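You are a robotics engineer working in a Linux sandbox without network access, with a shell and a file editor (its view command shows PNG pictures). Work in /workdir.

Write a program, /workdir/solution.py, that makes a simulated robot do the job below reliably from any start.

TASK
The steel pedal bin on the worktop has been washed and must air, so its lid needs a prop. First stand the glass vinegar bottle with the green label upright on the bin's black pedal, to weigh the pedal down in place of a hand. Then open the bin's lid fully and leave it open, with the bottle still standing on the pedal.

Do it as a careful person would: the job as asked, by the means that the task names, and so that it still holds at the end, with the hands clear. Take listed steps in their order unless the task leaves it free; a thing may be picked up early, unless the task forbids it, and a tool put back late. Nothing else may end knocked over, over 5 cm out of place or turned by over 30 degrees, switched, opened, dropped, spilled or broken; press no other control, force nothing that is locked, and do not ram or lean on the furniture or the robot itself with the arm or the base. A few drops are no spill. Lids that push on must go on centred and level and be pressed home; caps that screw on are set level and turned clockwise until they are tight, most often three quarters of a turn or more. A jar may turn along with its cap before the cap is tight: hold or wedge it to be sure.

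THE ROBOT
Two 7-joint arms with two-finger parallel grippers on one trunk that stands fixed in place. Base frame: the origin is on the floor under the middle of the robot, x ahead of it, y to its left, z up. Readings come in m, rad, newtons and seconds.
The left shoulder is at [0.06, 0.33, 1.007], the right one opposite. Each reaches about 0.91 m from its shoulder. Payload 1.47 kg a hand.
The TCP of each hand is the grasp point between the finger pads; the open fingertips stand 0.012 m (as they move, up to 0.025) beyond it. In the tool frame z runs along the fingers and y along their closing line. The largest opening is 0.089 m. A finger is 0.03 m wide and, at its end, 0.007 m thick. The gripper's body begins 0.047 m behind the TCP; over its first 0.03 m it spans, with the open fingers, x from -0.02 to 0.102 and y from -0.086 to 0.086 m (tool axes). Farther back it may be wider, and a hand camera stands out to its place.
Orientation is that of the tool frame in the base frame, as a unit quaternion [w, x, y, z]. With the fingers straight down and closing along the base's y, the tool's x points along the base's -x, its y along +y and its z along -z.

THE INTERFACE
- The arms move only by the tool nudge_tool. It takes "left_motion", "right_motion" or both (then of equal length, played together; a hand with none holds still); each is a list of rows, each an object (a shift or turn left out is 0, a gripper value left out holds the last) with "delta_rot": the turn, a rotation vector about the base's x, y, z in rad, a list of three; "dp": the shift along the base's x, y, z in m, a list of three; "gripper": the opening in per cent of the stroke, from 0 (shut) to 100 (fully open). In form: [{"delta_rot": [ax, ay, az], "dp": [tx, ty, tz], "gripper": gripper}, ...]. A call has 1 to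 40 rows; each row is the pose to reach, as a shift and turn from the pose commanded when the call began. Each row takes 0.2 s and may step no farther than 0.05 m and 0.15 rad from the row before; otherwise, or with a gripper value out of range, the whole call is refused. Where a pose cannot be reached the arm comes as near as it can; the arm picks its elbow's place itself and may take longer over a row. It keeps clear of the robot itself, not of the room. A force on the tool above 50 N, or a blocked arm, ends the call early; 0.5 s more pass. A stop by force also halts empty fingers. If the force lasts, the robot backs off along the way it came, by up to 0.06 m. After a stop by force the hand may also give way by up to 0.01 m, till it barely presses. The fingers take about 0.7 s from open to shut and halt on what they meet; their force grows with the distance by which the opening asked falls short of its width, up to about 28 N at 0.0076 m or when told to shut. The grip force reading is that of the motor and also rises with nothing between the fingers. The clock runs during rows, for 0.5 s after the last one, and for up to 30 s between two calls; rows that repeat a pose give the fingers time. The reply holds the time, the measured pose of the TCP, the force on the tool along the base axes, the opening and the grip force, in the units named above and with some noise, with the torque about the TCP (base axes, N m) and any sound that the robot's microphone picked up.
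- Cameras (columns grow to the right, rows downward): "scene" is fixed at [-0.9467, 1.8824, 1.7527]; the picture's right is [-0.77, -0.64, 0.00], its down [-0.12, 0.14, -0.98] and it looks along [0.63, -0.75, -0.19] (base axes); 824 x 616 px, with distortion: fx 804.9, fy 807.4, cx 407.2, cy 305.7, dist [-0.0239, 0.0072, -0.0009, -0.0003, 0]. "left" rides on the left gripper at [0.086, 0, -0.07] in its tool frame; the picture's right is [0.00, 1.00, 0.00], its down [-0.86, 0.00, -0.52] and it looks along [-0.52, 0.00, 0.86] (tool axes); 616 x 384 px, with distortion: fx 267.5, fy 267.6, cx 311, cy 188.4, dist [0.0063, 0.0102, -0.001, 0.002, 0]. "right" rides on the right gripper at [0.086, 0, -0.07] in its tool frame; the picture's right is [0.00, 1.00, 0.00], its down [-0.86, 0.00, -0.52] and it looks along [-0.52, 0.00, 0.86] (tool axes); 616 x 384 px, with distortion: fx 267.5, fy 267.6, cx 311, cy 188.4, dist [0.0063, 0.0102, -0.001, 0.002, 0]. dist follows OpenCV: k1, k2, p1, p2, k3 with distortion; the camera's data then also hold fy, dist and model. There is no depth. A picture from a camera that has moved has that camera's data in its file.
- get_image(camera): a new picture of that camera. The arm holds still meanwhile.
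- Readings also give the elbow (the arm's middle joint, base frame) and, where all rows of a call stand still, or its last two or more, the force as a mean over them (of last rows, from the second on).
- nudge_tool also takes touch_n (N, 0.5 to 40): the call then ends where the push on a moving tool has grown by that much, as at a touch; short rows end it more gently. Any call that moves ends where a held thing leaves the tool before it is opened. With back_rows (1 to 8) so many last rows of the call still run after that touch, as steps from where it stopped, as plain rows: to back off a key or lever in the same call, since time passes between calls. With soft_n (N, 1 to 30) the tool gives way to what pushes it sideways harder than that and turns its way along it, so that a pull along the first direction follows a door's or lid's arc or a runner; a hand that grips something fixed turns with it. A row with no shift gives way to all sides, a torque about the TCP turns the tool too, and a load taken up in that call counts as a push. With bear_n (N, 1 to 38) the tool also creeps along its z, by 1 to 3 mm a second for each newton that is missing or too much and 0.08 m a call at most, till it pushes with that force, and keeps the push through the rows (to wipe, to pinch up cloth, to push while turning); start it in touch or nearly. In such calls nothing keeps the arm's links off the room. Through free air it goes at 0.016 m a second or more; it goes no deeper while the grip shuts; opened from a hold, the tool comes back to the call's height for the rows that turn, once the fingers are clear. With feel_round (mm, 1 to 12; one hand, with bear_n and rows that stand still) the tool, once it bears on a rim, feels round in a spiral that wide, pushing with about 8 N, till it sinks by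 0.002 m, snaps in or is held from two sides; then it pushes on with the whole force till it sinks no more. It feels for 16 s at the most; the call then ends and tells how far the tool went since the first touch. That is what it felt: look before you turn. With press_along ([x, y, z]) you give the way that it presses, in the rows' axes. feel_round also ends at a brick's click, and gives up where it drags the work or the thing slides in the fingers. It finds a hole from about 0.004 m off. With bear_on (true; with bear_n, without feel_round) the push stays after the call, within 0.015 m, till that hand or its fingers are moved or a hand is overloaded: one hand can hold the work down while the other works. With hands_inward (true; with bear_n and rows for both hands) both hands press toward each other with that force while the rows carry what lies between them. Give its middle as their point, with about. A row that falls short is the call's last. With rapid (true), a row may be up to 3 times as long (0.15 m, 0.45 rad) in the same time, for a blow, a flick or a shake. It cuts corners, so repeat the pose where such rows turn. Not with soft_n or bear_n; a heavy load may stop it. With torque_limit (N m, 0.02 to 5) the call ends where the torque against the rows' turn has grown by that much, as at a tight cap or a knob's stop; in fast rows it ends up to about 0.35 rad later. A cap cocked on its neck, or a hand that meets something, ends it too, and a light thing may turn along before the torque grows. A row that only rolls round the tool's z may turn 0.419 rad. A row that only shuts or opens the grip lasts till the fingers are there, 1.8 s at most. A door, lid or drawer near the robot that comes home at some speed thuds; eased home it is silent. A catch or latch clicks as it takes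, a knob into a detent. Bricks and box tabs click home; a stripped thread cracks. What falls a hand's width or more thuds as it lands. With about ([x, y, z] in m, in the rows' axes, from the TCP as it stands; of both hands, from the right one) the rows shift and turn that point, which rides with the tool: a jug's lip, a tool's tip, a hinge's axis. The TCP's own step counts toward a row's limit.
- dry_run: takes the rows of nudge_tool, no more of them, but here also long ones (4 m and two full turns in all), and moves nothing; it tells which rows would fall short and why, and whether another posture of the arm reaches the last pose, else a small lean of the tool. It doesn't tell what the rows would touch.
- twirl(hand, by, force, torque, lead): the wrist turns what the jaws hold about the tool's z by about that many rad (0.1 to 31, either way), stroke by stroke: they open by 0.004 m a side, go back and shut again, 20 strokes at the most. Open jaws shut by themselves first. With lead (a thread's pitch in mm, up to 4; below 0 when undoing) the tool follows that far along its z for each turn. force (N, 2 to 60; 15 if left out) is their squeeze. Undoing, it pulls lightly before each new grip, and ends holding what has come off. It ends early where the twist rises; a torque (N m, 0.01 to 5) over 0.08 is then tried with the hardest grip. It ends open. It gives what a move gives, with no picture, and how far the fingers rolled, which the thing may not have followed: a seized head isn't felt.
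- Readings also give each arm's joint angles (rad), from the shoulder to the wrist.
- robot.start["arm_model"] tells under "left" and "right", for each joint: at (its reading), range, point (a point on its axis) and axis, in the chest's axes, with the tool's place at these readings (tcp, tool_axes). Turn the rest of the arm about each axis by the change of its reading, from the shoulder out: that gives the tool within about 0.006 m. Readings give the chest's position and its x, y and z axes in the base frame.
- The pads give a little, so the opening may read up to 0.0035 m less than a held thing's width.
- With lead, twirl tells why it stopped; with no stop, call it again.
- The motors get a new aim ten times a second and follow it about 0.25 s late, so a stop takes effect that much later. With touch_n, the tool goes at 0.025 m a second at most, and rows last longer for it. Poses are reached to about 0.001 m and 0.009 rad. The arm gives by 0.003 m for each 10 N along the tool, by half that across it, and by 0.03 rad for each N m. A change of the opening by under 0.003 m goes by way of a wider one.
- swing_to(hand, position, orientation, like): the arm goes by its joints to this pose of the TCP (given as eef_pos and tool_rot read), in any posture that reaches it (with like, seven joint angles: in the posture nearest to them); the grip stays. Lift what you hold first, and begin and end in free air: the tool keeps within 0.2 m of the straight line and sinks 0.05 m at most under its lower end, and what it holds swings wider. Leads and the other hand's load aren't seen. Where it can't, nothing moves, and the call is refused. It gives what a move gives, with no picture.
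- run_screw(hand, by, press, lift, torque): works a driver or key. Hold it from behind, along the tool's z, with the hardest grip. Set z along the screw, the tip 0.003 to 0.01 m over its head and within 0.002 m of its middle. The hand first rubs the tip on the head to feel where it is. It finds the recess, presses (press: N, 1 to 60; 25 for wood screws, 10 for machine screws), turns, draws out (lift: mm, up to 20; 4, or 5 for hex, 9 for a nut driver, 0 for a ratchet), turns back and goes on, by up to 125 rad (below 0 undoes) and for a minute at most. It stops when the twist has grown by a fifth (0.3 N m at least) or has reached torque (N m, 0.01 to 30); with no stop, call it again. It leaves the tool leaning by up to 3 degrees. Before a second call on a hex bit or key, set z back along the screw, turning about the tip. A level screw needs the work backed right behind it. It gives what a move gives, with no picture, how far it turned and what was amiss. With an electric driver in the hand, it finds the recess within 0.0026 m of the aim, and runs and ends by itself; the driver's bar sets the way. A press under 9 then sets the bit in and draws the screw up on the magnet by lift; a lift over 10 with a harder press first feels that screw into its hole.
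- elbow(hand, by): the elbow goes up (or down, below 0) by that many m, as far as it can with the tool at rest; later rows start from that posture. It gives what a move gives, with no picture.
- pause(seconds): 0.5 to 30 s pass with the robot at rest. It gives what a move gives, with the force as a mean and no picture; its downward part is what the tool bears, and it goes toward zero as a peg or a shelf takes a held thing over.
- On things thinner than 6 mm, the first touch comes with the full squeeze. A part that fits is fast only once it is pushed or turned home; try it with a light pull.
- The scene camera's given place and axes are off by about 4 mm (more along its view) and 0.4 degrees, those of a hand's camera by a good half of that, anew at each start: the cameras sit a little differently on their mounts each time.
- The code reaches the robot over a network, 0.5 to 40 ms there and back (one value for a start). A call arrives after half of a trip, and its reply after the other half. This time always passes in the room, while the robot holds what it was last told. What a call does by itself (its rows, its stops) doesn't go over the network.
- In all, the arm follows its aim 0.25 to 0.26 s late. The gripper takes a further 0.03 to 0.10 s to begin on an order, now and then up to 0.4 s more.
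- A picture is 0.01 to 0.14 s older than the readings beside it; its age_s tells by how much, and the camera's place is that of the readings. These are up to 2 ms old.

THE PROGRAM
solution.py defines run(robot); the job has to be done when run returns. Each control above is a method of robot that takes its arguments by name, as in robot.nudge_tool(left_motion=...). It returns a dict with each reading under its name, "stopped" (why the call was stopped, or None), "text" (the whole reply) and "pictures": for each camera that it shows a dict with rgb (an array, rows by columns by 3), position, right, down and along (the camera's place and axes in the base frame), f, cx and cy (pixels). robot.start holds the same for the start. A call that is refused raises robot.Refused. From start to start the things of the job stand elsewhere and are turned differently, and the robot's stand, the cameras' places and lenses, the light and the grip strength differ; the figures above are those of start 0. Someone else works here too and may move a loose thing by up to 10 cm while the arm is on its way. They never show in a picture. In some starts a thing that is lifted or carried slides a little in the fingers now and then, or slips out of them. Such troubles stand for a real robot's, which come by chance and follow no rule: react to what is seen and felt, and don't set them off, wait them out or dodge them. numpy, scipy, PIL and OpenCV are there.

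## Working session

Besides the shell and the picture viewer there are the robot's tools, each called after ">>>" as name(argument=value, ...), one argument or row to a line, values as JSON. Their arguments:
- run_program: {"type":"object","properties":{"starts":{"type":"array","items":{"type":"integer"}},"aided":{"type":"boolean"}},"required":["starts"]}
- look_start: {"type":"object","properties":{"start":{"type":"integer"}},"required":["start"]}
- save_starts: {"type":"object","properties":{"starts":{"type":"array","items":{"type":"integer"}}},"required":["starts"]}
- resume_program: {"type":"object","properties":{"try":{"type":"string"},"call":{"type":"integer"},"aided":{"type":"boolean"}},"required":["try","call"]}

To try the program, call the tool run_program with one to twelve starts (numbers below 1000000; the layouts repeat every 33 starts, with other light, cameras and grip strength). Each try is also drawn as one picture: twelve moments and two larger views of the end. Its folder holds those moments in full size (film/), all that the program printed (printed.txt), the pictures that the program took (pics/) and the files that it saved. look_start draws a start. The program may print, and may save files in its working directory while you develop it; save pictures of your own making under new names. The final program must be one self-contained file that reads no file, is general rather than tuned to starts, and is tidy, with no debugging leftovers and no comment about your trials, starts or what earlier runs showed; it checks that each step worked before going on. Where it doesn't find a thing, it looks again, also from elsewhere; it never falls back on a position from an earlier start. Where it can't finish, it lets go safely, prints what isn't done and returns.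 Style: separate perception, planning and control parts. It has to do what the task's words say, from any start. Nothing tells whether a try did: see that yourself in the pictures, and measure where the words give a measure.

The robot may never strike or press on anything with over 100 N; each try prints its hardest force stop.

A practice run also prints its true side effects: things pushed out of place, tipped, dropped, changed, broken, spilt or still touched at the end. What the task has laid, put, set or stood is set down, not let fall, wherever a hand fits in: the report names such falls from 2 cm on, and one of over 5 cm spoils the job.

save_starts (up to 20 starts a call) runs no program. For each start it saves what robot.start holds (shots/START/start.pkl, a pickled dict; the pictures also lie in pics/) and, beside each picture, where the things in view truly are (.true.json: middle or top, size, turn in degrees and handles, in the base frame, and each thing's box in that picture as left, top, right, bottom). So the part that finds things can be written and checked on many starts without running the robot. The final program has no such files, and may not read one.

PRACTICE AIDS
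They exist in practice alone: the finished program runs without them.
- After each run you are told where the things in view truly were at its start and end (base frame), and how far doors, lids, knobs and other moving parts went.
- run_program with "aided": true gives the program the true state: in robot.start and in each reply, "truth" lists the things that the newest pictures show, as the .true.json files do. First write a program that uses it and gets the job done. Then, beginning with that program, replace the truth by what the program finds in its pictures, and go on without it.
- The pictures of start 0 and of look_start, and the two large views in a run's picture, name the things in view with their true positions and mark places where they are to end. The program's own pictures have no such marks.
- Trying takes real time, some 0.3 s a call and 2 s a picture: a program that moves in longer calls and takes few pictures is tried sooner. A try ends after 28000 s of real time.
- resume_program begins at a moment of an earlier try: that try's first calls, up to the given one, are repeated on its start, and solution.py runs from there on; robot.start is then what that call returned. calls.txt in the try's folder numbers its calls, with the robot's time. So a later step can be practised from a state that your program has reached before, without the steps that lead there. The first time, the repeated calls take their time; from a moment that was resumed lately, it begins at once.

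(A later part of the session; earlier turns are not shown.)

```bash
cd /workdir; ls; ls dev; cat dev/p0_head.py; cat dev/p2_planning.py
```

```text
dev
pics
runs
shots
solution.py
start0
summ.py
camlib.py
carve.py
carve2.py
e1.py
e2.py
e3.py
e4.py
e5.py
e6.py
iktest.py
p0_head.py
p2_planning.py
plantest.py
pp.sh
sheet.py
sp.py
xlib.py
zero.py
"""Stand the vinegar bottle on the pedal of the pedal bin, then open the bin's lid fully.

The pedal is hardly deeper than half the bottle and tilts outward as the lid rises, so the
bottle is carried by its cap and set down with its foot against the bin's wall, found by feel.
The lid is then raised by its tab with the shut fingers and eased on to its stop.

Parts: shared geometry, perception (pictures to poses), planning (poses to clear arm
motions) and control (motions, checks and recovery).
"""
from dataclasses import dataclass, replace
from itertools import product

import cv2
import numpy as np
from scipy.optimize import least_squares
from scipy.spatial.transform import Rotation

# ======================================================================================
# Shared geometry (m, rad). Places on the bin are given as (out, side, up): out from its
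# axis toward the pedal, to the right as seen from the front, and up from the worktop.
# ======================================================================================

SIDES = ("left", "right")
UP = np.array([0.0, 0.0, 1.0])

WORKTOP_HEIGHT = 0.914  # standard height; the fit of the bin refines it
BIN_RADIUS = 0.1215
BIN_HEIGHT = 0.345
LID_RADIUS = 0.125
LID_TOP = 0.385
HINGE = np.array([-0.125, 0.0, 0.349])
LID_OPEN = np.radians(94)
TAB_EDGE = 0.143
PEDAL_TOP = 0.044
PEDAL_EDGE = 0.175
PEDAL_HALF_WIDTH = 0.0475

BOTTLE_RADIUS = 0.033
BOTTLE_HEIGHT = 0.236
CAP_RADIUS = 0.0157
CAP_HEIGHT = 0.022
CAP_MIDDLE = BOTTLE_HEIGHT - CAP_HEIGHT / 2

STROKE = 0.089
FINGERTIP = np.array([[x, y, 0.0245] for x in (-0.014, 0.014) for y in (-0.006, 0.006)])


class Failure(Exception):
    """A step that could not be done."""


def unit(v):
    v = np.asarray(v, float)
    return v / np.maximum(np.linalg.norm(v, axis=-1, keepdims=True), 1e-12)


def heading(angle):
    angle = np.asarray(angle, float)
    return np.stack([np.cos(angle), np.sin(angle), np.zeros_like(angle)], -1)


def bearing(v):
    return float(np.arctan2(v[1], v[0]))


def wrap(angle):
    return (angle + np.pi) % (2 * np.pi) - np.pi


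def turn(vector):
    return Rotation.from_rotvec(vector).as_matrix()


def turn_vector(matrix):
    return Rotation.from_matrix(matrix).as_rotvec()


@dataclass(frozen=True)
class Bin:
    """The bin's foot centre and the bearing of its pedal."""
    foot: np.ndarray
    front: float

    @property
    def axes(self):
        out = heading(self.front)
        return np.column_stack([out, np.cross(UP, out), UP])

    def to_base(self, local):
        return self.foot + np.asarray(local, float) @ self.axes.T

    def to_local(self, points):
        return (np.asarray(points, float) - self.foot) @ self.axes


def on_lid(local, angle):
    """Where points given on the shut lid are when it stands open by this angle."""
    return HINGE + (np.asarray(local, float) - HINGE) @ turn([0, -angle, 0]).T


# ======================================================================================
# Planning
# ======================================================================================

# Spheres round the links of the left arm, stretched upward, from its shoulder:
# link, x, y, z, radius. The right arm is its mirror image.
ARM_SPHERES = np.array([
    (0, 0, 0, -0.20, 0.062), (0, 0, 0, -0.12, 0.056),
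    (1, 0, 0, -0.06, 0.056), (1, 0, 0, 0, 0.058), (1, 0, -0.06, 0, 0.058),
    (2, 0, -0.08, 0, 0.055), (2, 0, -0.08, 0.055, 0.055), (2, 0, -0.072, 0.11, 0.058),
    (2, 0, -0.01, 0.115, 0.058), (2, 0, 0, 0.17, 0.052),
    (3, 0, 0, 0.22, 0.052), (3, 0.045, -0.022, 0.285, 0.056), (3, 0.052, 0.05, 0.293, 0.054),
    (4, 0.052, 0.07, 0.293, 0.052), (4, 0.015, 0.07, 0.335, 0.05), (4, -0.02, 0.062, 0.38, 0.052),
    (4, -0.025, 0, 0.385, 0.052), (4, -0.025, 0, 0.44, 0.048),
    (5, -0.025, 0, 0.49, 0.046), (5, -0.025, 0.045, 0.53, 0.04), (5, -0.025, 0.06, 0.585, 0.038),
    (5, -0.025, 0.05, 0.635, 0.046),
    (6, -0.025, -0.015, 0.635, 0.052), (6, -0.101, 0, 0.625, 0.052), (6, -0.101, 0, 0.69, 0.046)])

# Spheres round the hand in the tool frame: x, y, z, radius, share of the opening added to y.
HAND_SPHERES = np.array([
    (0, 0, -0.135, 0.046, 0), (0, 0.017, -0.092, 0.036, 0), (0, -0.017, -0.092, 0.036, 0),
    (0.086, 0, -0.072, 0.028, 0), (0.05, 0, -0.11, 0.02, 0),
    (0, 0.034, -0.062, 0.022, 0.35), (0, -0.034, -0.062, 0.022, -0.35),
    (0, 0.008, -0.028, 0.016, 0.5), (0, -0.008, -0.028, 0.016, -0.5),
    (0, 0.0, 0.004, 0.016, 0.5), (0, 0.0, 0.004, 0.016, -0.5)])

SPHERE_LINK = np.r_[ARM_SPHERES[:, 0], np.full(len(HAND_SPHERES), 7)].astype(int)
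SPHERE_RADIUS = np.r_[ARM_SPHERES[:, 4], HAND_SPHERES[:, 3]]
IS_FINGER = np.arange(len(SPHERE_LINK)) >= len(SPHERE_LINK) - 4
IS_MOBILE = SPHERE_LINK >= 3
SPHERE_MARGIN = np.where(SPHERE_LINK == 7, 0.003, 0.025)
SELF_PAIRS = np.array([(i, j) for i, a in enumerate(SPHERE_LINK) for j, b in enumerate(SPHERE_LINK)
                       if b - a >= 3]).T

MAST = np.array([(-0.10, 0, z, 0.04) for z in np.arange(0.85, 1.5, 0.05)] + [(-0.08, 0, 1.55, 0.11)])
STRAIGHT_ELBOW = 0.55

GRIP_HEIGHT = BOTTLE_HEIGHT - 0.018
APPROACH = 0.14
APPROACH_SLOPE = np.radians(55)
APPROACH_OPENING = 0.066
RELEASE_OPENING = 0.053
CARRY_LIFT = 0.018
HOVER_LIFT = 0.012
FOOT_LEAD = np.radians(2.5)  # the bottle leans so that its foot meets the wall first
BESIDE_PEDAL = np.array([0.161, 0.097, 0.0])
OVER_PEDAL = np.array([0.161, 0.018, PEDAL_TOP])
AT_WALL = np.array([0.1525, 0.018, PEDAL_TOP])

TAB_HOLD = np.array([0.130, 0.0, BIN_HEIGHT + 0.003])
LID_RELEASED = np.radians(62)  # past the angle at which the bottle outweighs the lid
LID_NEARLY_OPEN = np.radians(88)
LID_OVERTRAVEL = np.radians(98)


class Chain:
    """Kinematics of one arm, for many postures at once."""

    def __init__(self, side, start):
        model = start["arm_model"][side]
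        chest, axes = np.array(start["chest position"]), np.array(start["chest axes"])
        self.point = chest + np.array(model["point"]) @ axes
        self.axis = unit(np.array(model["axis"]) @ axes)
        self.tcp = chest + np.array(model["tcp"]) @ axes
        self.tool = Rotation.from_matrix((np.array(model["tool_axes"]) @ axes).T).as_matrix()
        self.at = np.array(model["at"])
        self.shoulder = self.point[1]
        self.low, self.high = np.array(model["range"]).T
        self.low[3] = STRAIGHT_ELBOW
        self.skew = np.cross(np.eye(3), self.axis[:, None, :])
        rot, shift = self.links(np.zeros((1, 7)))
        link = SPHERE_LINK[:len(ARM_SPHERES)]
        stretched = self.shoulder + ARM_SPHERES[:, 1:4] * [1, 1 if side == "left" else -1, 1]
        self.arm_centres = np.einsum("kji,kj->ki", rot[0, link], stretched - shift[0, link])

    def links(self, q):
        """Each link's turn and shift from where the model has it."""
        rot = np.tile(np.eye(3), (len(q), 8, 1, 1))
        shift = np.zeros((len(q), 8, 3))
        for i, (skew, point) in enumerate(zip(self.skew, self.point)):
            angle = (q[:, i] - self.at[i])[:, None, None]
            joint = np.eye(3) + np.sin(angle) * skew + (1 - np.cos(angle)) * (skew @ skew)
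            rot[:, i + 1] = rot[:, i] @ joint
            shift[:, i + 1] = shift[:, i] + (rot[:, i] - rot[:, i + 1]) @ point
        return rot, shift

    def pose(self, q):
        """The tool's positions and orientations, and the Jacobians."""
        rot, shift = self.links(q)
        position = rot[:, 7] @ self.tcp + shift[:, 7]
        axis = np.einsum("nkij,kj->nki", rot[:, :7], self.axis)
        point = np.einsum("nkij,kj->nki", rot[:, :7], self.point) + shift[:, :7]
        jacobian = np.concatenate([np.cross(axis, position[:, None] - point), axis], 2)
        return position, rot[:, 7] @ self.tool, jacobian.transpose(0, 2, 1)

    def spheres(self, q, opening):
        rot, shift = self.links(q)
        hand = HAND_SPHERES[:, :3] + np.outer(HAND_SPHERES[:, 4], [0, opening, 0])
        centres = np.vstack([self.arm_centres, self.tcp + hand @ self.tool.T])
        return np.einsum("nkij,kj->nki", rot[:, SPHERE_LINK], centres) + shift[:, SPHERE_LINK]

    def step(self, q, position, orientation, damping):
        """The least joint motion toward the poses, as the arm itself picks it, and the error left before it."""
        now, rot, jacobian = self.pose(q)
        gap = orientation @ rot.transpose(0, 2, 1)
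        sine = 0.5 * (gap - gap.transpose(0, 2, 1))[:, [2, 0, 1], [1, 2, 0]]
        angle = np.arctan2(np.linalg.norm(sine, axis=1), (np.trace(gap, axis1=1, axis2=2) - 1) / 2)
        error = np.hstack([position - now, unit(sine) * angle[:, None]])
        gram = jacobian @ jacobian.transpose(0, 2, 1) + damping ** 2 * np.eye(6)
        change = (jacobian.transpose(0, 2, 1) @ np.linalg.solve(gram, error[..., None]))[..., 0]
        change /= np.maximum(1, np.abs(change).max(1, keepdims=True) / 0.5)
        return q + change, np.linalg.norm(error * [1, 1, 1, 0.2, 0.2, 0.2], axis=1)


def cylinder_distance(points, centre, radius, bottom, top):
    """Signed distance to an upright cylinder."""
    radial = np.hypot(points[..., 0] - centre[0], points[..., 1] - centre[1]) - radius
    return corner_distance(radial, np.maximum(bottom - points[..., 2], points[..., 2] - top))


def corner_distance(a, b):
    """Signed distance to the overlap of two square-set regions, from the distance to each."""
    return np.hypot(np.maximum(a, 0), np.maximum(b, 0)) + np.minimum(np.maximum(a, b), 0)


@dataclass(frozen=True)
class Room:
    """What a moving arm has to keep clear of."""
    bin: Bin
    others: np.ndarray  # spheres of the mast and the other arm
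    surveyed: bool  # whether the bin's front and the bottle's place are known
    bottle: np.ndarray | None = None  # foot of the bottle, if it stands in the way
    span: tuple = (-0.75, 0.75)  # the stretch beside the bin that is taken to be free of walls
    lid: str = "shut"  # or "moving" or "open"

    def distance(self, points):
        local = self.bin.to_local(points)
        out, side, up = local[..., 0], local[..., 1], local[..., 2]
        if not self.surveyed:
            return np.minimum(up - BOTTLE_HEIGHT, cylinder_distance(local, (0, 0), TAB_EDGE + 0.02, 0, LID_TOP))
        parts = [up + 0.04,  # the robot's own platform
                 corner_distance(out - 0.24, up - 0.07),  # the worktop and low things on it
                 out + 0.21,  # tall things and cupboards at its back
                 side - self.span[0], self.span[1] - side,
                 cylinder_distance(local, (0, 0), LID_RADIUS, 0, LID_TOP if self.lid == "shut" else BIN_HEIGHT)]
        if self.lid == "shut":
            parts.append(cylinder_distance(local, (0.105, 0), 0.045, BIN_HEIGHT, BIN_HEIGHT + 0.012))
        if self.lid == "open":
            parts.append(cylinder_distance(local, (-0.2, 0), 0.16, 0, 0.63))
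        if self.bottle is not None:
            parts.append(cylinder_distance(points - self.bottle, (0, 0), BOTTLE_RADIUS + 0.008, 0, 0.17))
            parts.append(cylinder_distance(points - self.bottle, (0, 0), CAP_RADIUS + 0.008, 0, BOTTLE_HEIGHT))
        return np.minimum.reduce(parts)

    def clearance(self, chain, q, opening, fingers=True):
        """The room to spare, beyond the margins, in each posture: of the arm and of the hand."""
        centres = chain.spheres(q, opening)
        free = self.distance(centres) - SPHERE_RADIUS - SPHERE_MARGIN
        free[:, ~IS_MOBILE] = 1
        if not fingers:
            free[:, IS_FINGER] = 1
        square = (centres ** 2).sum(2)
        apart = square[..., None] + (self.others[:, :3] ** 2).sum(1) - 2 * centres @ self.others[:, :3].T
        apart = (np.sqrt(np.maximum(apart, 0)) - self.others[:, 3]).min(2) - SPHERE_RADIUS - 0.02
        i, j = SELF_PAIRS
        own = square[:, i] + square[:, j] - 2 * (centres @ centres.transpose(0, 2, 1))[:, i, j]
        own = (np.sqrt(np.maximum(own, 0)) - SPHERE_RADIUS[i] - SPHERE_RADIUS[j]).min(1) - 0.005
        arm = np.minimum.reduce([free[:, SPHERE_LINK < 7].min(1), apart[:, SPHERE_LINK >= 2].min(1), own])
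        return arm, free[:, SPHERE_LINK == 7].min(1)


@dataclass(frozen=True)
class Option:
    """One way to do a step: its settings, the tool poses on the way and how much it is disliked."""
    settings: object
    poses: list
    cost: float = 0.0


@dataclass(frozen=True)
class Plan:
    side: str
    settings: object
    posture: np.ndarray  # the joints at the first pose
    cost: float


def rank_options(side, chain, q_now, options, rooms, openings, fingers=True, seeds=10):
    """Follow every option from several first postures; return those that stay clear, best first.

    rooms and openings give, for each pose of an option, the obstacles and the fingers' opening.
    With no seeds, the options are followed from the present posture alone.
    """
    if not options:
        return []
    positions = np.array([[pose[0] for pose in option.poses] for option in options])
    orientations = np.array([[pose[1] for pose in option.poses] for option in options])
    which = np.repeat(np.arange(len(options)), seeds + 1)
    rng = np.random.default_rng(0)
    q = rng.uniform(chain.low, chain.high, (len(which), 7)) * [0.8, 0.6, 0.8, 0.8, 0.8, 0.8, 0.8]
    q[::seeds + 1] = q_now
    for _ in range(30):
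        q, error = chain.step(q, positions[which, 0], orientations[which, 0], 0.03)
        if seeds:
            q[:, ::2] = wrap(q[:, ::2])
            q = np.clip(q, chain.low + 0.1, chain.high - 0.1)
    first, travel, strain = q, np.zeros(len(q)), np.zeros(len(q))
    for t, (room, opening) in enumerate(zip(rooms, openings)):
        before = q
        for _ in range(3):
            q, error = chain.step(q, positions[which, t], orientations[which, t], 0.005)
        limit = np.minimum(q - chain.low, chain.high - q).min(1)
        jump = np.abs(q - before).max(1)
        arm, hand = room.clearance(chain, q, opening, fingers)
        strain = np.maximum(strain, 60 * np.maximum(0, 0.05 - arm) + 100 * np.maximum(0, 0.015 - hand)
                            + 8 * np.maximum(0, 0.3 - limit) + 4 * np.maximum(0, jump - 0.3))
        travel = travel + jump
        keep = (error < 0.002) & (limit > 0.04) & (jump < 0.7) & (arm > 0) & (hand > 0)
        which, q, first, travel, strain = which[keep], q[keep], first[keep], travel[keep], strain[keep]
        if not len(q):
            return []
    cost = (np.array([option.cost for option in options])[which] + strain + 0.15 * travel
            + 0.2 * np.linalg.norm(first - q_now, axis=1))
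    return [Plan(side, options[which[k]].settings, first[k], cost[k]) for k in np.argsort(cost)[:12]]


def find_route(chain, q_from, q_to, room, opening):
    """Postures that lead from one posture to another in clear, straight joint moves, or None."""
    def spare(q):
        arm, hand = room.clearance(chain, q.reshape(-1, 7), opening)
        return np.minimum(arm, hand).reshape(q.shape[:-1])

    share = np.linspace(0, 1, 25)[1:]
    at_ends = spare(np.array([q_from, q_to]))
    rng = np.random.default_rng(0)
    for spread, count in ((0, 1), (0.3, 150), (0.6, 300), (1.0, 400)):
        vias = q_from + np.array([[1 / 3], [2 / 3]]) * (q_to - q_from) + spread * (
            rng.normal(size=(count, 1, 7)) + 0.5 * rng.normal(size=(count, 2, 7)))
        vias = np.clip(vias, chain.low + 0.1, chain.high - 0.1) if spread else vias
        corners = np.concatenate([np.tile(q_from, (count, 1, 1)), vias, np.tile(q_to, (count, 1, 1))], 1)
        legs = np.diff(corners, axis=1)
        q = (corners[:, :-1, None] + share[:, None] * legs[:, :, None]).reshape(count, -1, 7)
        needed = np.minimum.reduce([np.full(q.shape[:2], 0.025)] + [
            end - 0.002 + 0.04 * np.abs(q - posture).max(2) for end, posture in zip(at_ends, (q_from, q_to))])
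        clear = (spare(q) > needed).all(1)
        if clear.any():
            best = np.argmin(np.where(clear, np.linalg.norm(legs, axis=2).sum(1), np.inf))
            return list(corners[best, 1:]) if spread else [q_to]
    return None


def tool_orientation(yaw, pitch):
    """Fingers pointing along yaw and down by pitch, closing level, with the camera below them."""
    along = np.cos(pitch) * heading(yaw) - np.sin(pitch) * UP
    across = np.cross(UP, heading(yaw))
    return np.column_stack([np.cross(across, along), across, along])


def blend(a, b, count):
    """Evenly spaced poses that lead on from pose a to pose b."""
    spin = turn_vector(b[1] @ a[1].T)
    return [(a[0] + s * (b[0] - a[0]), turn(s * spin) @ a[1]) for s in np.linspace(0, 1, count + 1)[1:]]


def look_options(mount, target, centre, azimuth, spread, distances, heights):
    """Tool poses that aim the hand's camera at target from round about centre."""
    offset, axis = mount
    options = []
    for swing, distance, height in product(np.linspace(-spread, spread, 5), distances, heights):
        eye = centre + distance * heading(azimuth + swing) + height * UP
        sight = unit(target - eye)
        orientation = tool_orientation(bearing(sight), np.arctan2(-axis[0], axis[2]) - np.arcsin(sight[2]))
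        cost = 1.5 * abs(swing) + 8 * abs(distance - distances[0]) + 6 * abs(height - heights[0])
        pose = (eye - orientation @ offset, orientation)
        options.append(Option(pose, [pose], cost))
    return options


@dataclass(frozen=True)
class Carry:
    """How the bottle is taken by its cap and where it is brought."""
    pitch: float
    pick_yaw: float
    swivel: float  # about the vertical, on the way
    flank: int  # from which side the pedal is reached
    to_pedal: bool  # else the bottle is set down beside the pedal, to be taken anew

    def grasp(self, foot, back=0.0):
        """The tool's pose on the cap of a standing bottle, or this far back along the approach."""
        retreat = np.sin(APPROACH_SLOPE) * UP - np.cos(APPROACH_SLOPE) * heading(self.pick_yaw)
        return foot + GRIP_HEIGHT * UP + back * retreat, tool_orientation(self.pick_yaw, self.pitch)

    def spot(self, bin_, local):
        return bin_.to_base(local * [1, self.flank, 1])

    def across_worktop(self, bin_, foot, count=12):
        """Poses that carry the lifted bottle round the bin to the side of the pedal."""
        start = bin_.to_local(foot)[:2]
        goal = BESIDE_PEDAL[:2] * [1, self.flank]
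        poses = []
        for s in np.linspace(0, 1, count + 1)[1:]:
            point = start + s * (goal - start)
            least = min(0.178, np.linalg.norm(start) + 0.1 * s)
            point = unit(point) * max(np.linalg.norm(point), least)
            poses.append((bin_.to_base([*point, CARRY_LIFT + GRIP_HEIGHT]),
                          tool_orientation(self.pick_yaw + s * self.swivel, self.pitch)))
        return poses

    def holding(self, bin_, local, lift, lean=0.0, hang=GRIP_HEIGHT):
        """The tool's pose with the bottle's foot over this place; hang is the foot's depth below the tool."""
        tilt = turn(lean * bin_.axes[:, 1])
        foot = self.spot(bin_, local) + (lift + BOTTLE_RADIUS * np.sin(lean)) * UP
        return foot + hang * tilt @ UP, tilt @ tool_orientation(self.pick_yaw + self.swivel, self.pitch)

    def leaving(self, position, back):
        """The pose this far back from a released bottle."""
        return replace(self, pick_yaw=self.pick_yaw + self.swivel).grasp(position - GRIP_HEIGHT * UP, back)

    def poses(self, bin_, foot):
        poses = [self.grasp(foot, back) for back in np.linspace(APPROACH, 0, 4)]
        poses += self.across_worktop(bin_, foot)
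        if self.to_pedal:
            poses += [self.holding(bin_, BESIDE_PEDAL, PEDAL_TOP + HOVER_LIFT, FOOT_LEAD),
                      self.holding(bin_, OVER_PEDAL, HOVER_LIFT, FOOT_LEAD), self.holding(bin_, AT_WALL, 0.004)]
        else:
            poses += [self.holding(bin_, BESIDE_PEDAL, 0)] * 3
        return poses + [self.leaving(poses[-1][0], back) for back in (APPROACH / 4, APPROACH / 2, APPROACH * 0.75)]


CARRY_OPENINGS = [APPROACH_OPENING] * 4 + [2 * CAP_RADIUS] * 14 + [RELEASE_OPENING] * 4


def carry_options(bin_, foot, shoulder, to_pedal):
    flank = 1 if bin_.to_local(foot)[1] >= 0 else -1
    options = []
    for pitch, swing, skew in product((50, 40, 58, 30), range(-75, 76, 15), (0, -15, 15, -30, 30, -45, 45)):
        pick_yaw = bearing(foot - shoulder) + np.radians(swing)
        swivel = wrap(bin_.front + np.pi + np.radians(skew) - pick_yaw)
        carry = Carry(np.radians(pitch), pick_yaw, swivel, flank, to_pedal)
        cost = abs(pitch - 48) / 30 + (abs(skew) / 30) ** 2 * to_pedal + 0.2 * abs(swivel)
        options.append(Option(carry, carry.poses(bin_, foot), cost))
    return options


@dataclass(frozen=True)
class Opening:
    """How the shut fingers raise the lid by its tab and then push it on from inside."""
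    skew: float
    first_pitch: float
    last_pitch: float
    lever: float  # from the hinge to where the lid is pushed

    def touching(self, bin_, point, angle, turned=1.0):
        """The tool's pose with the fingertips on this point of the lid's underside."""
        pitch = self.first_pitch + turned * (self.last_pitch - self.first_pitch)
        orientation = tool_orientation(bin_.front + np.pi + self.skew, pitch)
        normal = bin_.axes @ turn([0, -angle, 0]) @ UP
        tips = FINGERTIP @ orientation.T
        edge = tips[:2].mean(0)
        return bin_.to_base(on_lid(point, angle)) - edge - ((tips - edge) @ normal).max() * normal, orientation

    def under_tab(self, bin_, back=0.0):
        position, orientation = self.touching(bin_, TAB_HOLD, 0, 0)
        return position + bin_.axes @ [back, 0, 0.2 * back - 0.016], orientation

    def raising(self, bin_, first, last, count):
        return [self.touching(bin_, TAB_HOLD, angle, angle / LID_RELEASED) for angle in np.linspace(first, last, count)]

    def pushing(self, bin_, first, last, count):
        point = [HINGE[0] + self.lever, 0, BIN_HEIGHT]
        return [self.touching(bin_, point, angle) for angle in np.linspace(first, last, count)]

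    def withdrawn(self, bin_):
        position, orientation = self.pushing(bin_, LID_OPEN, LID_OPEN, 1)[0]
        return position + 0.2 * heading(bin_.front + self.skew) + 0.02 * UP, orientation

    def poses(self, bin_, from_shut):
        poses = self.pushing(bin_, LID_RELEASED - 0.05, LID_OVERTRAVEL, 5)
        poses += blend(poses[-1], self.withdrawn(bin_), 5)
        if not from_shut:
            return blend(poses[-1], poses[0], 3) + poses
        return [self.under_tab(bin_, 0.08), self.under_tab(bin_, 0.04), self.under_tab(bin_)] + self.raising(
            bin_, 0, LID_RELEASED, 10) + poses


def opening_options(bin_, from_shut):
    options = []
    for skew, first, last, lever in product((0, -15, 15, -30, 30), (25, 15, 38), (10, -5, -18), (0.2, 0.17)):
        opening = Opening(*np.radians([skew, first, last]), lever)
        cost = (abs(skew) / 30) ** 2 + abs(first - 25) / 30 + abs(last - 10) / 50 + 10 * (0.2 - lever)
        options.append(Option(opening, opening.poses(bin_, from_shut), cost))
    return options
```

```bash
cd /workdir; cat dev/plantest.py; cat dev/xlib.py; cat dev/camlib.py; cat dev/sheet.py; cat dev/pp.sh; ls runs; ls shots/0 shots/0/pics
```

```text
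import sys,pickle,json,time
exec(open('dev/p0_head.py').read()+open('dev/p2_planning.py').read())
np.set_printoptions(precision=2,suppress=True,linewidth=200)
def truth(s):
    T={}
    for c in ['scene','left','right']:
        for t in json.load(open(f'shots/{s}/pics/000_{c}.true.json'))['things']: T.setdefault(t['name'],t)
    p=T['pedal'];f=unit((np.array(p['centre'])-p['pivot'])*[1,1,0]);a=round(bearing(f)/(np.pi/4))*np.pi/4
    return Bin(np.array(p['pivot'])*[1,1,0]+.095*heading(a)+[0,0,.914],a),np.array(T['condiment bottle']['centre'][:2]+[.914])
if __name__=='__main__':
  for s in map(int,sys.argv[1:]):
    st=pickle.load(open(f'shots/{s}/start.pkl','rb'));B,foot=truth(s)
    ch={h:Chain(h,st) for h in SIDES};t0=time.time();out=[];out2=[]
    for h,o in(SIDES,SIDES[::-1]):
        q=ch[h].at;oth=np.vstack([MAST,np.c_[ch[o].spheres(ch[o].at[None],STROKE)[0],SPHERE_RADIUS]])
        room=Room(B,oth,True,None,(-.75,.85))
        out+=rank_options(h,ch[h],q,carry_options(B,foot,ch[h].shoulder,True),[room]*22,CARRY_OPENINGS)[:1]
        r2=replace(room,bottle=B.to_base(AT_WALL),lid='moving')
        out2+=rank_options(h,ch[h],q,opening_options(B,True),[r2]*23,[0]*23,False)[:1]
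    print(s,'%.1fs'%(time.time()-t0),B.to_local(foot))
    for p in out: c=p.settings;print('   carry',p.side,'%.2f'%p.cost,np.degrees([c.pitch,c.pick_yaw,c.swivel,wrap(c.pick_yaw+c.swivel-B.front-np.pi)]).round(),p.posture)
    for p in out2: c=p.settings;print('   lid  ',p.side,'%.2f'%p.cost,np.degrees([c.skew,c.first_pitch,c.last_pitch]),c.lever,p.posture)
import numpy as np, pickle, time
from scipy.spatial.transform import Rotation as Rot
np.set_printoptions(precision=4, suppress=True, linewidth=200)
def qR(q): return Rot.from_quat([q[1],q[2],q[3],q[0]]).as_matrix()
def Rq(R):
    q=Rot.from_matrix(R).as_quat(); return [float(q[3]),float(q[0]),float(q[1]),float(q[2])]
def toolR(yaw,pitch,cam_up):
    y,p=np.radians(yaw),np.radians(pitch)
    z=np.array([np.cos(y)*np.cos(p),np.sin(y)*np.cos(p),-np.sin(p)])
    x=np.array([np.cos(y)*np.sin(p),np.sin(y)*np.sin(p),np.cos(p)])*(1 if cam_up else -1)
    return np.column_stack([x,np.cross(z,x),z])
class X:
    def __init__(s,robot,h):
        s.r=robot;s.h=h;s.last=robot.start;s.sync();s.n=0
    def sync(s):
        s.p=np.array(s.last[s.h+'_eef_pos']);s.R=qR(s.last[s.h+'_tool_rot'])
    def rows(s,p,R,step,rs,grip=None):
        d=np.array(p)-s.p;w=Rot.from_matrix(R@s.R.T).as_rotvec()
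        n=int(max(1,np.ceil(np.linalg.norm(d)/step),np.ceil(np.linalg.norm(w)/rs)));n=min(n,40)
        out=[dict(dp=(d*k/n).tolist(),delta_rot=(w*k/n).tolist()) for k in range(1,n+1)]
        if grip is not None:
            for o in out:o['gripper']=grip
        return out
    def go(s,p=None,R=None,step=.03,rs=.12,grip=None,hold=0,**kw):
        p=s.p if p is None else np.array(p,float);R=s.R if R is None else R
        rows=s.rows(p,R,step,rs,grip);rows=(rows+[rows[-1]]*hold)[:40]
        s.last=s.r.nudge_tool(**{s.h+'_motion':rows},**kw)
        if s.last['stopped']: s.sync()
        else: s.p,s.R=p,R
        s.show();return s.last
    def show(s):
        l=s.last;h=s.h
        print('t',l['time_s'],'p',l[h+'_eef_pos'],'F',l[h+'_contact_force'],'T',l[h+'_wrist_torque'],'w',l[h+'_gripper_width'],l[h+'_finger_force'],'q',l[h+'_joint angles'],l['stopped'])
    def pic(s,c):
        r=s.r.get_image(camera=c);s.n+=1
        return r
    def truth(s,r):
        for t in r.get('truth',[]):
            if t['name'] in('condiment bottle','pedal','pedal bin lid','pedal bin'): print('    ',t['name'],{k:t[k] for k in('centre','tilt','now') if k in t})
import numpy as np, json, cv2
from PIL import Image
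def load(f):
    c=json.load(open(f.replace('.png','.json')));c['rgb']=np.array(Image.open(f).convert('RGB'));return c
def proj(c,P):
    P=np.asarray(P,float);d=P-np.array(c['position']);z=d@np.array(c['along']);x=d@np.array(c['right'])/z;y=d@np.array(c['down'])/z
    k1,k2,p1,p2,k3=c['dist'];r=x*x+y*y;g=1+k1*r+k2*r*r+k3*r**3
    return np.stack([c['cx']+c['f']*(x*g+2*p1*x*y+p2*(r+2*x*x)),c['cy']+c['fy']*(y*g+p1*(r+2*y*y)+2*p2*x*y)],-1)
def rect(c,o,a,b,na,nb,res,gain=1,grid=.01):
    A,B=np.meshgrid(np.arange(-na,na,res),np.arange(-nb,nb,res))
    P=np.array(o)+A[...,None]*np.array(a)+B[...,None]*np.array(b)
    u=proj(c,P).astype(np.float32)
    im=np.clip(cv2.remap(c['rgb'],u[...,0],u[...,1],cv2.INTER_CUBIC)*float(gain),0,255).astype(np.uint8)
    m=(np.abs((A+res/2)%grid)<res*.99)&(np.abs((B+res/2)%(grid/4))<res*.99)|(np.abs((B+res/2)%grid)<res*.99)&(np.abs((A+res/2)%(grid/4))<res*.99)
    im[m]=(0,255,255);im[(np.abs(A)<res/2)|(np.abs(B)<res/2)]=(255,0,0)
    return im
import sys,glob
from PIL import Image,ImageDraw
out=sys.argv[1];cols=int(sys.argv[2]);sc=float(sys.argv[3]);fs=sys.argv[4:]
ims=[Image.open(f).convert('RGB') for f in fs]
w=int(max(i.width for i in ims)*sc);h=int(max(i.height for i in ims)*sc)
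W=Image.new('RGB',(cols*w,-(-len(ims)//cols)*h))
for k,(i,f) in enumerate(zip(ims,fs)):
    i=i.resize((int(i.width*sc),int(i.height*sc)),Image.LANCZOS);ImageDraw.Draw(i).text((4,4),f[-30:],fill=(255,0,255),font_size=14);W.paste(i,(k%cols*w,k//cols*h))
W.save(out)
sed 's/ q \[[^]]*\]//; s/condiment bottle/B/; s/pedal bin lid.*now/L/; s/pedal bin .*centre/N/; s/pedal .*now/P/' $1 | tr -d "{}':" | paste -sd' ' | sed 's/ t \([0-9]\)/\nt \1/g; s/  */ /g; s/centre//g; s/None//g'
003_start0
004_start0
005_start0
006_start0
007_start0
008_start0
shots/0:
pics
start.pkl

shots/0/pics:
000_left.json
000_left.png
000_left.true.json
000_right.json
000_right.png
000_right.true.json
000_scene.json
000_scene.png
000_scene.true.json
```

```bash
cd /workdir; cat dev/e6.py; cat runs/008_start0/calls.txt | head -30; cat shots/0/pics/000_scene.true.json | python3 -m json.tool --compact | head -c 3500; echo; cat shots/0/pics/000_left.json; python3 dev/plantest.py 0 7 23
```

```text
def run(robot):
    x=X(robot,'left')
    x.pic('scene')
    x.show=lambda:None
    R0=toolR(0,50,False)
    R=Rot.from_euler('y',-1.5,degrees=True).as_matrix()@R0
    off=R0.T@np.array([-.0005,0,-.2215])
    for lat in [0,.012,.024,.036,-.018,-.03]:
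        print('lat',lat)
        u0=np.sqrt(.1545**2-lat**2)
        x.go(np.array([.59-u0-.006,.5+lat,.964])-R@off,R,step=.005,hold=3)
        for d in np.arange(-.003,.0081,.001):
            l=x.go(np.array([.59-u0+d,.5+lat,.964])-R@off,R,hold=4)
            Rm=qR(l['left_tool_rot']);b=np.array(l['left_eef_pos'])+Rm@off
            t=[t for t in l['truth'] if t['name']=='condiment bottle'][0]
            print('  d %.1f'%(d*1e3),'base u %.1f v %.1f r %.1f'%((.59-b[0])*1e3,(b[1]-.5)*1e3,1e3*np.hypot(.59-b[0],b[1]-.5)),l['left_wrist_torque'],l['left_contact_force'],t['centre'],t['tilt'])
            if l['left_wrist_torque'][1]>(.2 if lat!=-.03 else 1): break
        x.go(x.p-[.008,0,0],step=.004)
1 1.9 s nudge_tool
2 4.0 s nudge_tool
3 4.0 s get_image
4 5.5 s nudge_tool
5 5.5 s get_image
6 7.7 s nudge_tool
7 7.7 s get_image
8 9.6 s nudge_tool
9 10.7 s nudge_tool
10 14.0 s nudge_tool
11 14.0 s get_image
12 15.4 s nudge_tool
13 16.9 s nudge_tool
14 18.4 s nudge_tool
15 19.9 s nudge_tool
16 21.4 s nudge_tool
17 22.9 s nudge_tool
18 24.4 s nudge_tool
19 25.9 s nudge_tool
20 27.4 s nudge_tool
21 28.5 s nudge_tool
22 30.2 s nudge_tool
23 31.7 s nudge_tool
24 33.2 s nudge_tool
25 34.7 s nudge_tool
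26 36.2 s nudge_tool
27 37.7 s nudge_tool
28 39.2 s nudge_tool
29 40.7 s nudge_tool
30 42.2 s nudge_tool
{"time_s":0.0,"things":[{"name":"condiment bottle","centre":[0.488,0.315,1.03],"size":[0.066,0.066,0.233],"yaw":-80.0,"tilt":0,"foot_top_z":[0.914,1.147],"box":[366,383,391,461]},{"name":"pedal","centre":[0.44,0.5,0.953],"handles":[[0.437,0.5,0.958]],"moves":"turns","axis":[0.0,-1.0,0.0],"pivot":[0.685,0.5,0.95],"now":-0.0,"shut_open":[0.0,6.0],"box":[326,460,362,477]},{"name":"pedal bin lid","centre":[0.589,0.5,1.277],"handles":[[0.453,0.5,1.265]],"moves":"turns","axis":[0.0,1.0,0.0],"pivot":[0.715,0.5,1.263],"now":-0.0,"shut_open":[0.0,94.0],"box":[252,323,349,354]},{"name":"lid","centre":[0.488,0.315,1.141],"size":[0.032,0.032,0.018],"yaw":-80.0,"tilt":0,"foot_top_z":[1.132,1.15],"box":[373,374,384,383]},{"name":"pedal bin","centre":[0.59,0.5,1.086],"size":[0.25,0.25,0.345],"yaw":-90.0,"tilt":0,"foot_top_z":[0.914,1.259],"box":[253,342,351,486]}]}

{"position": [0.2414, 0.33, 1.3005], "right": [-0.0007, 1.0, -0.0012], "down": [0.8557, 0.0013, 0.5175], "along": [0.5175, -0.0007, -0.8557], "f": 267.5, "cx": 311.0, "cy": 188.4, "fy": 267.6, "dist": [0.0063, 0.0102, -0.001, 0.002, 0], "model": "radial", "age_s": 0.039}0 9.4s [0.1  0.18 0.  ]
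   carry left 1.30 [50. -2.  2.  0.] [ 1.48 -1.19 -0.41  2.12 -1.05  1.7  -2.32]
   lid   left 1.54 [ 0. 25. 10.] 0.2 [-1.91 -1.07  0.26  2.36  1.41  1.81  1.75]
7 8.2s [0.13 0.41 0.  ]
   carry right 1.73 [50. 11. 34.  0.] [ 2.68 -1.   -1.2   0.99 -1.56  1.53 -2.7 ]
   lid   left 0.90 [-15.  25.  10.] 0.2 [ 1.43 -0.09 -0.3   1.69 -1.16  1.63 -1.5 ]
23 7.9s [0.03 0.41 0.  ]
   carry left 2.34 [58.  5. 10. 15.] [ 1.04 -0.85  0.02  2.05 -0.49  1.67 -2.12]
   lid   left 1.40 [ 0. 25. 10.] 0.2 [-2.21 -0.54  0.04  2.06  1.11  2.13  1.34]
```

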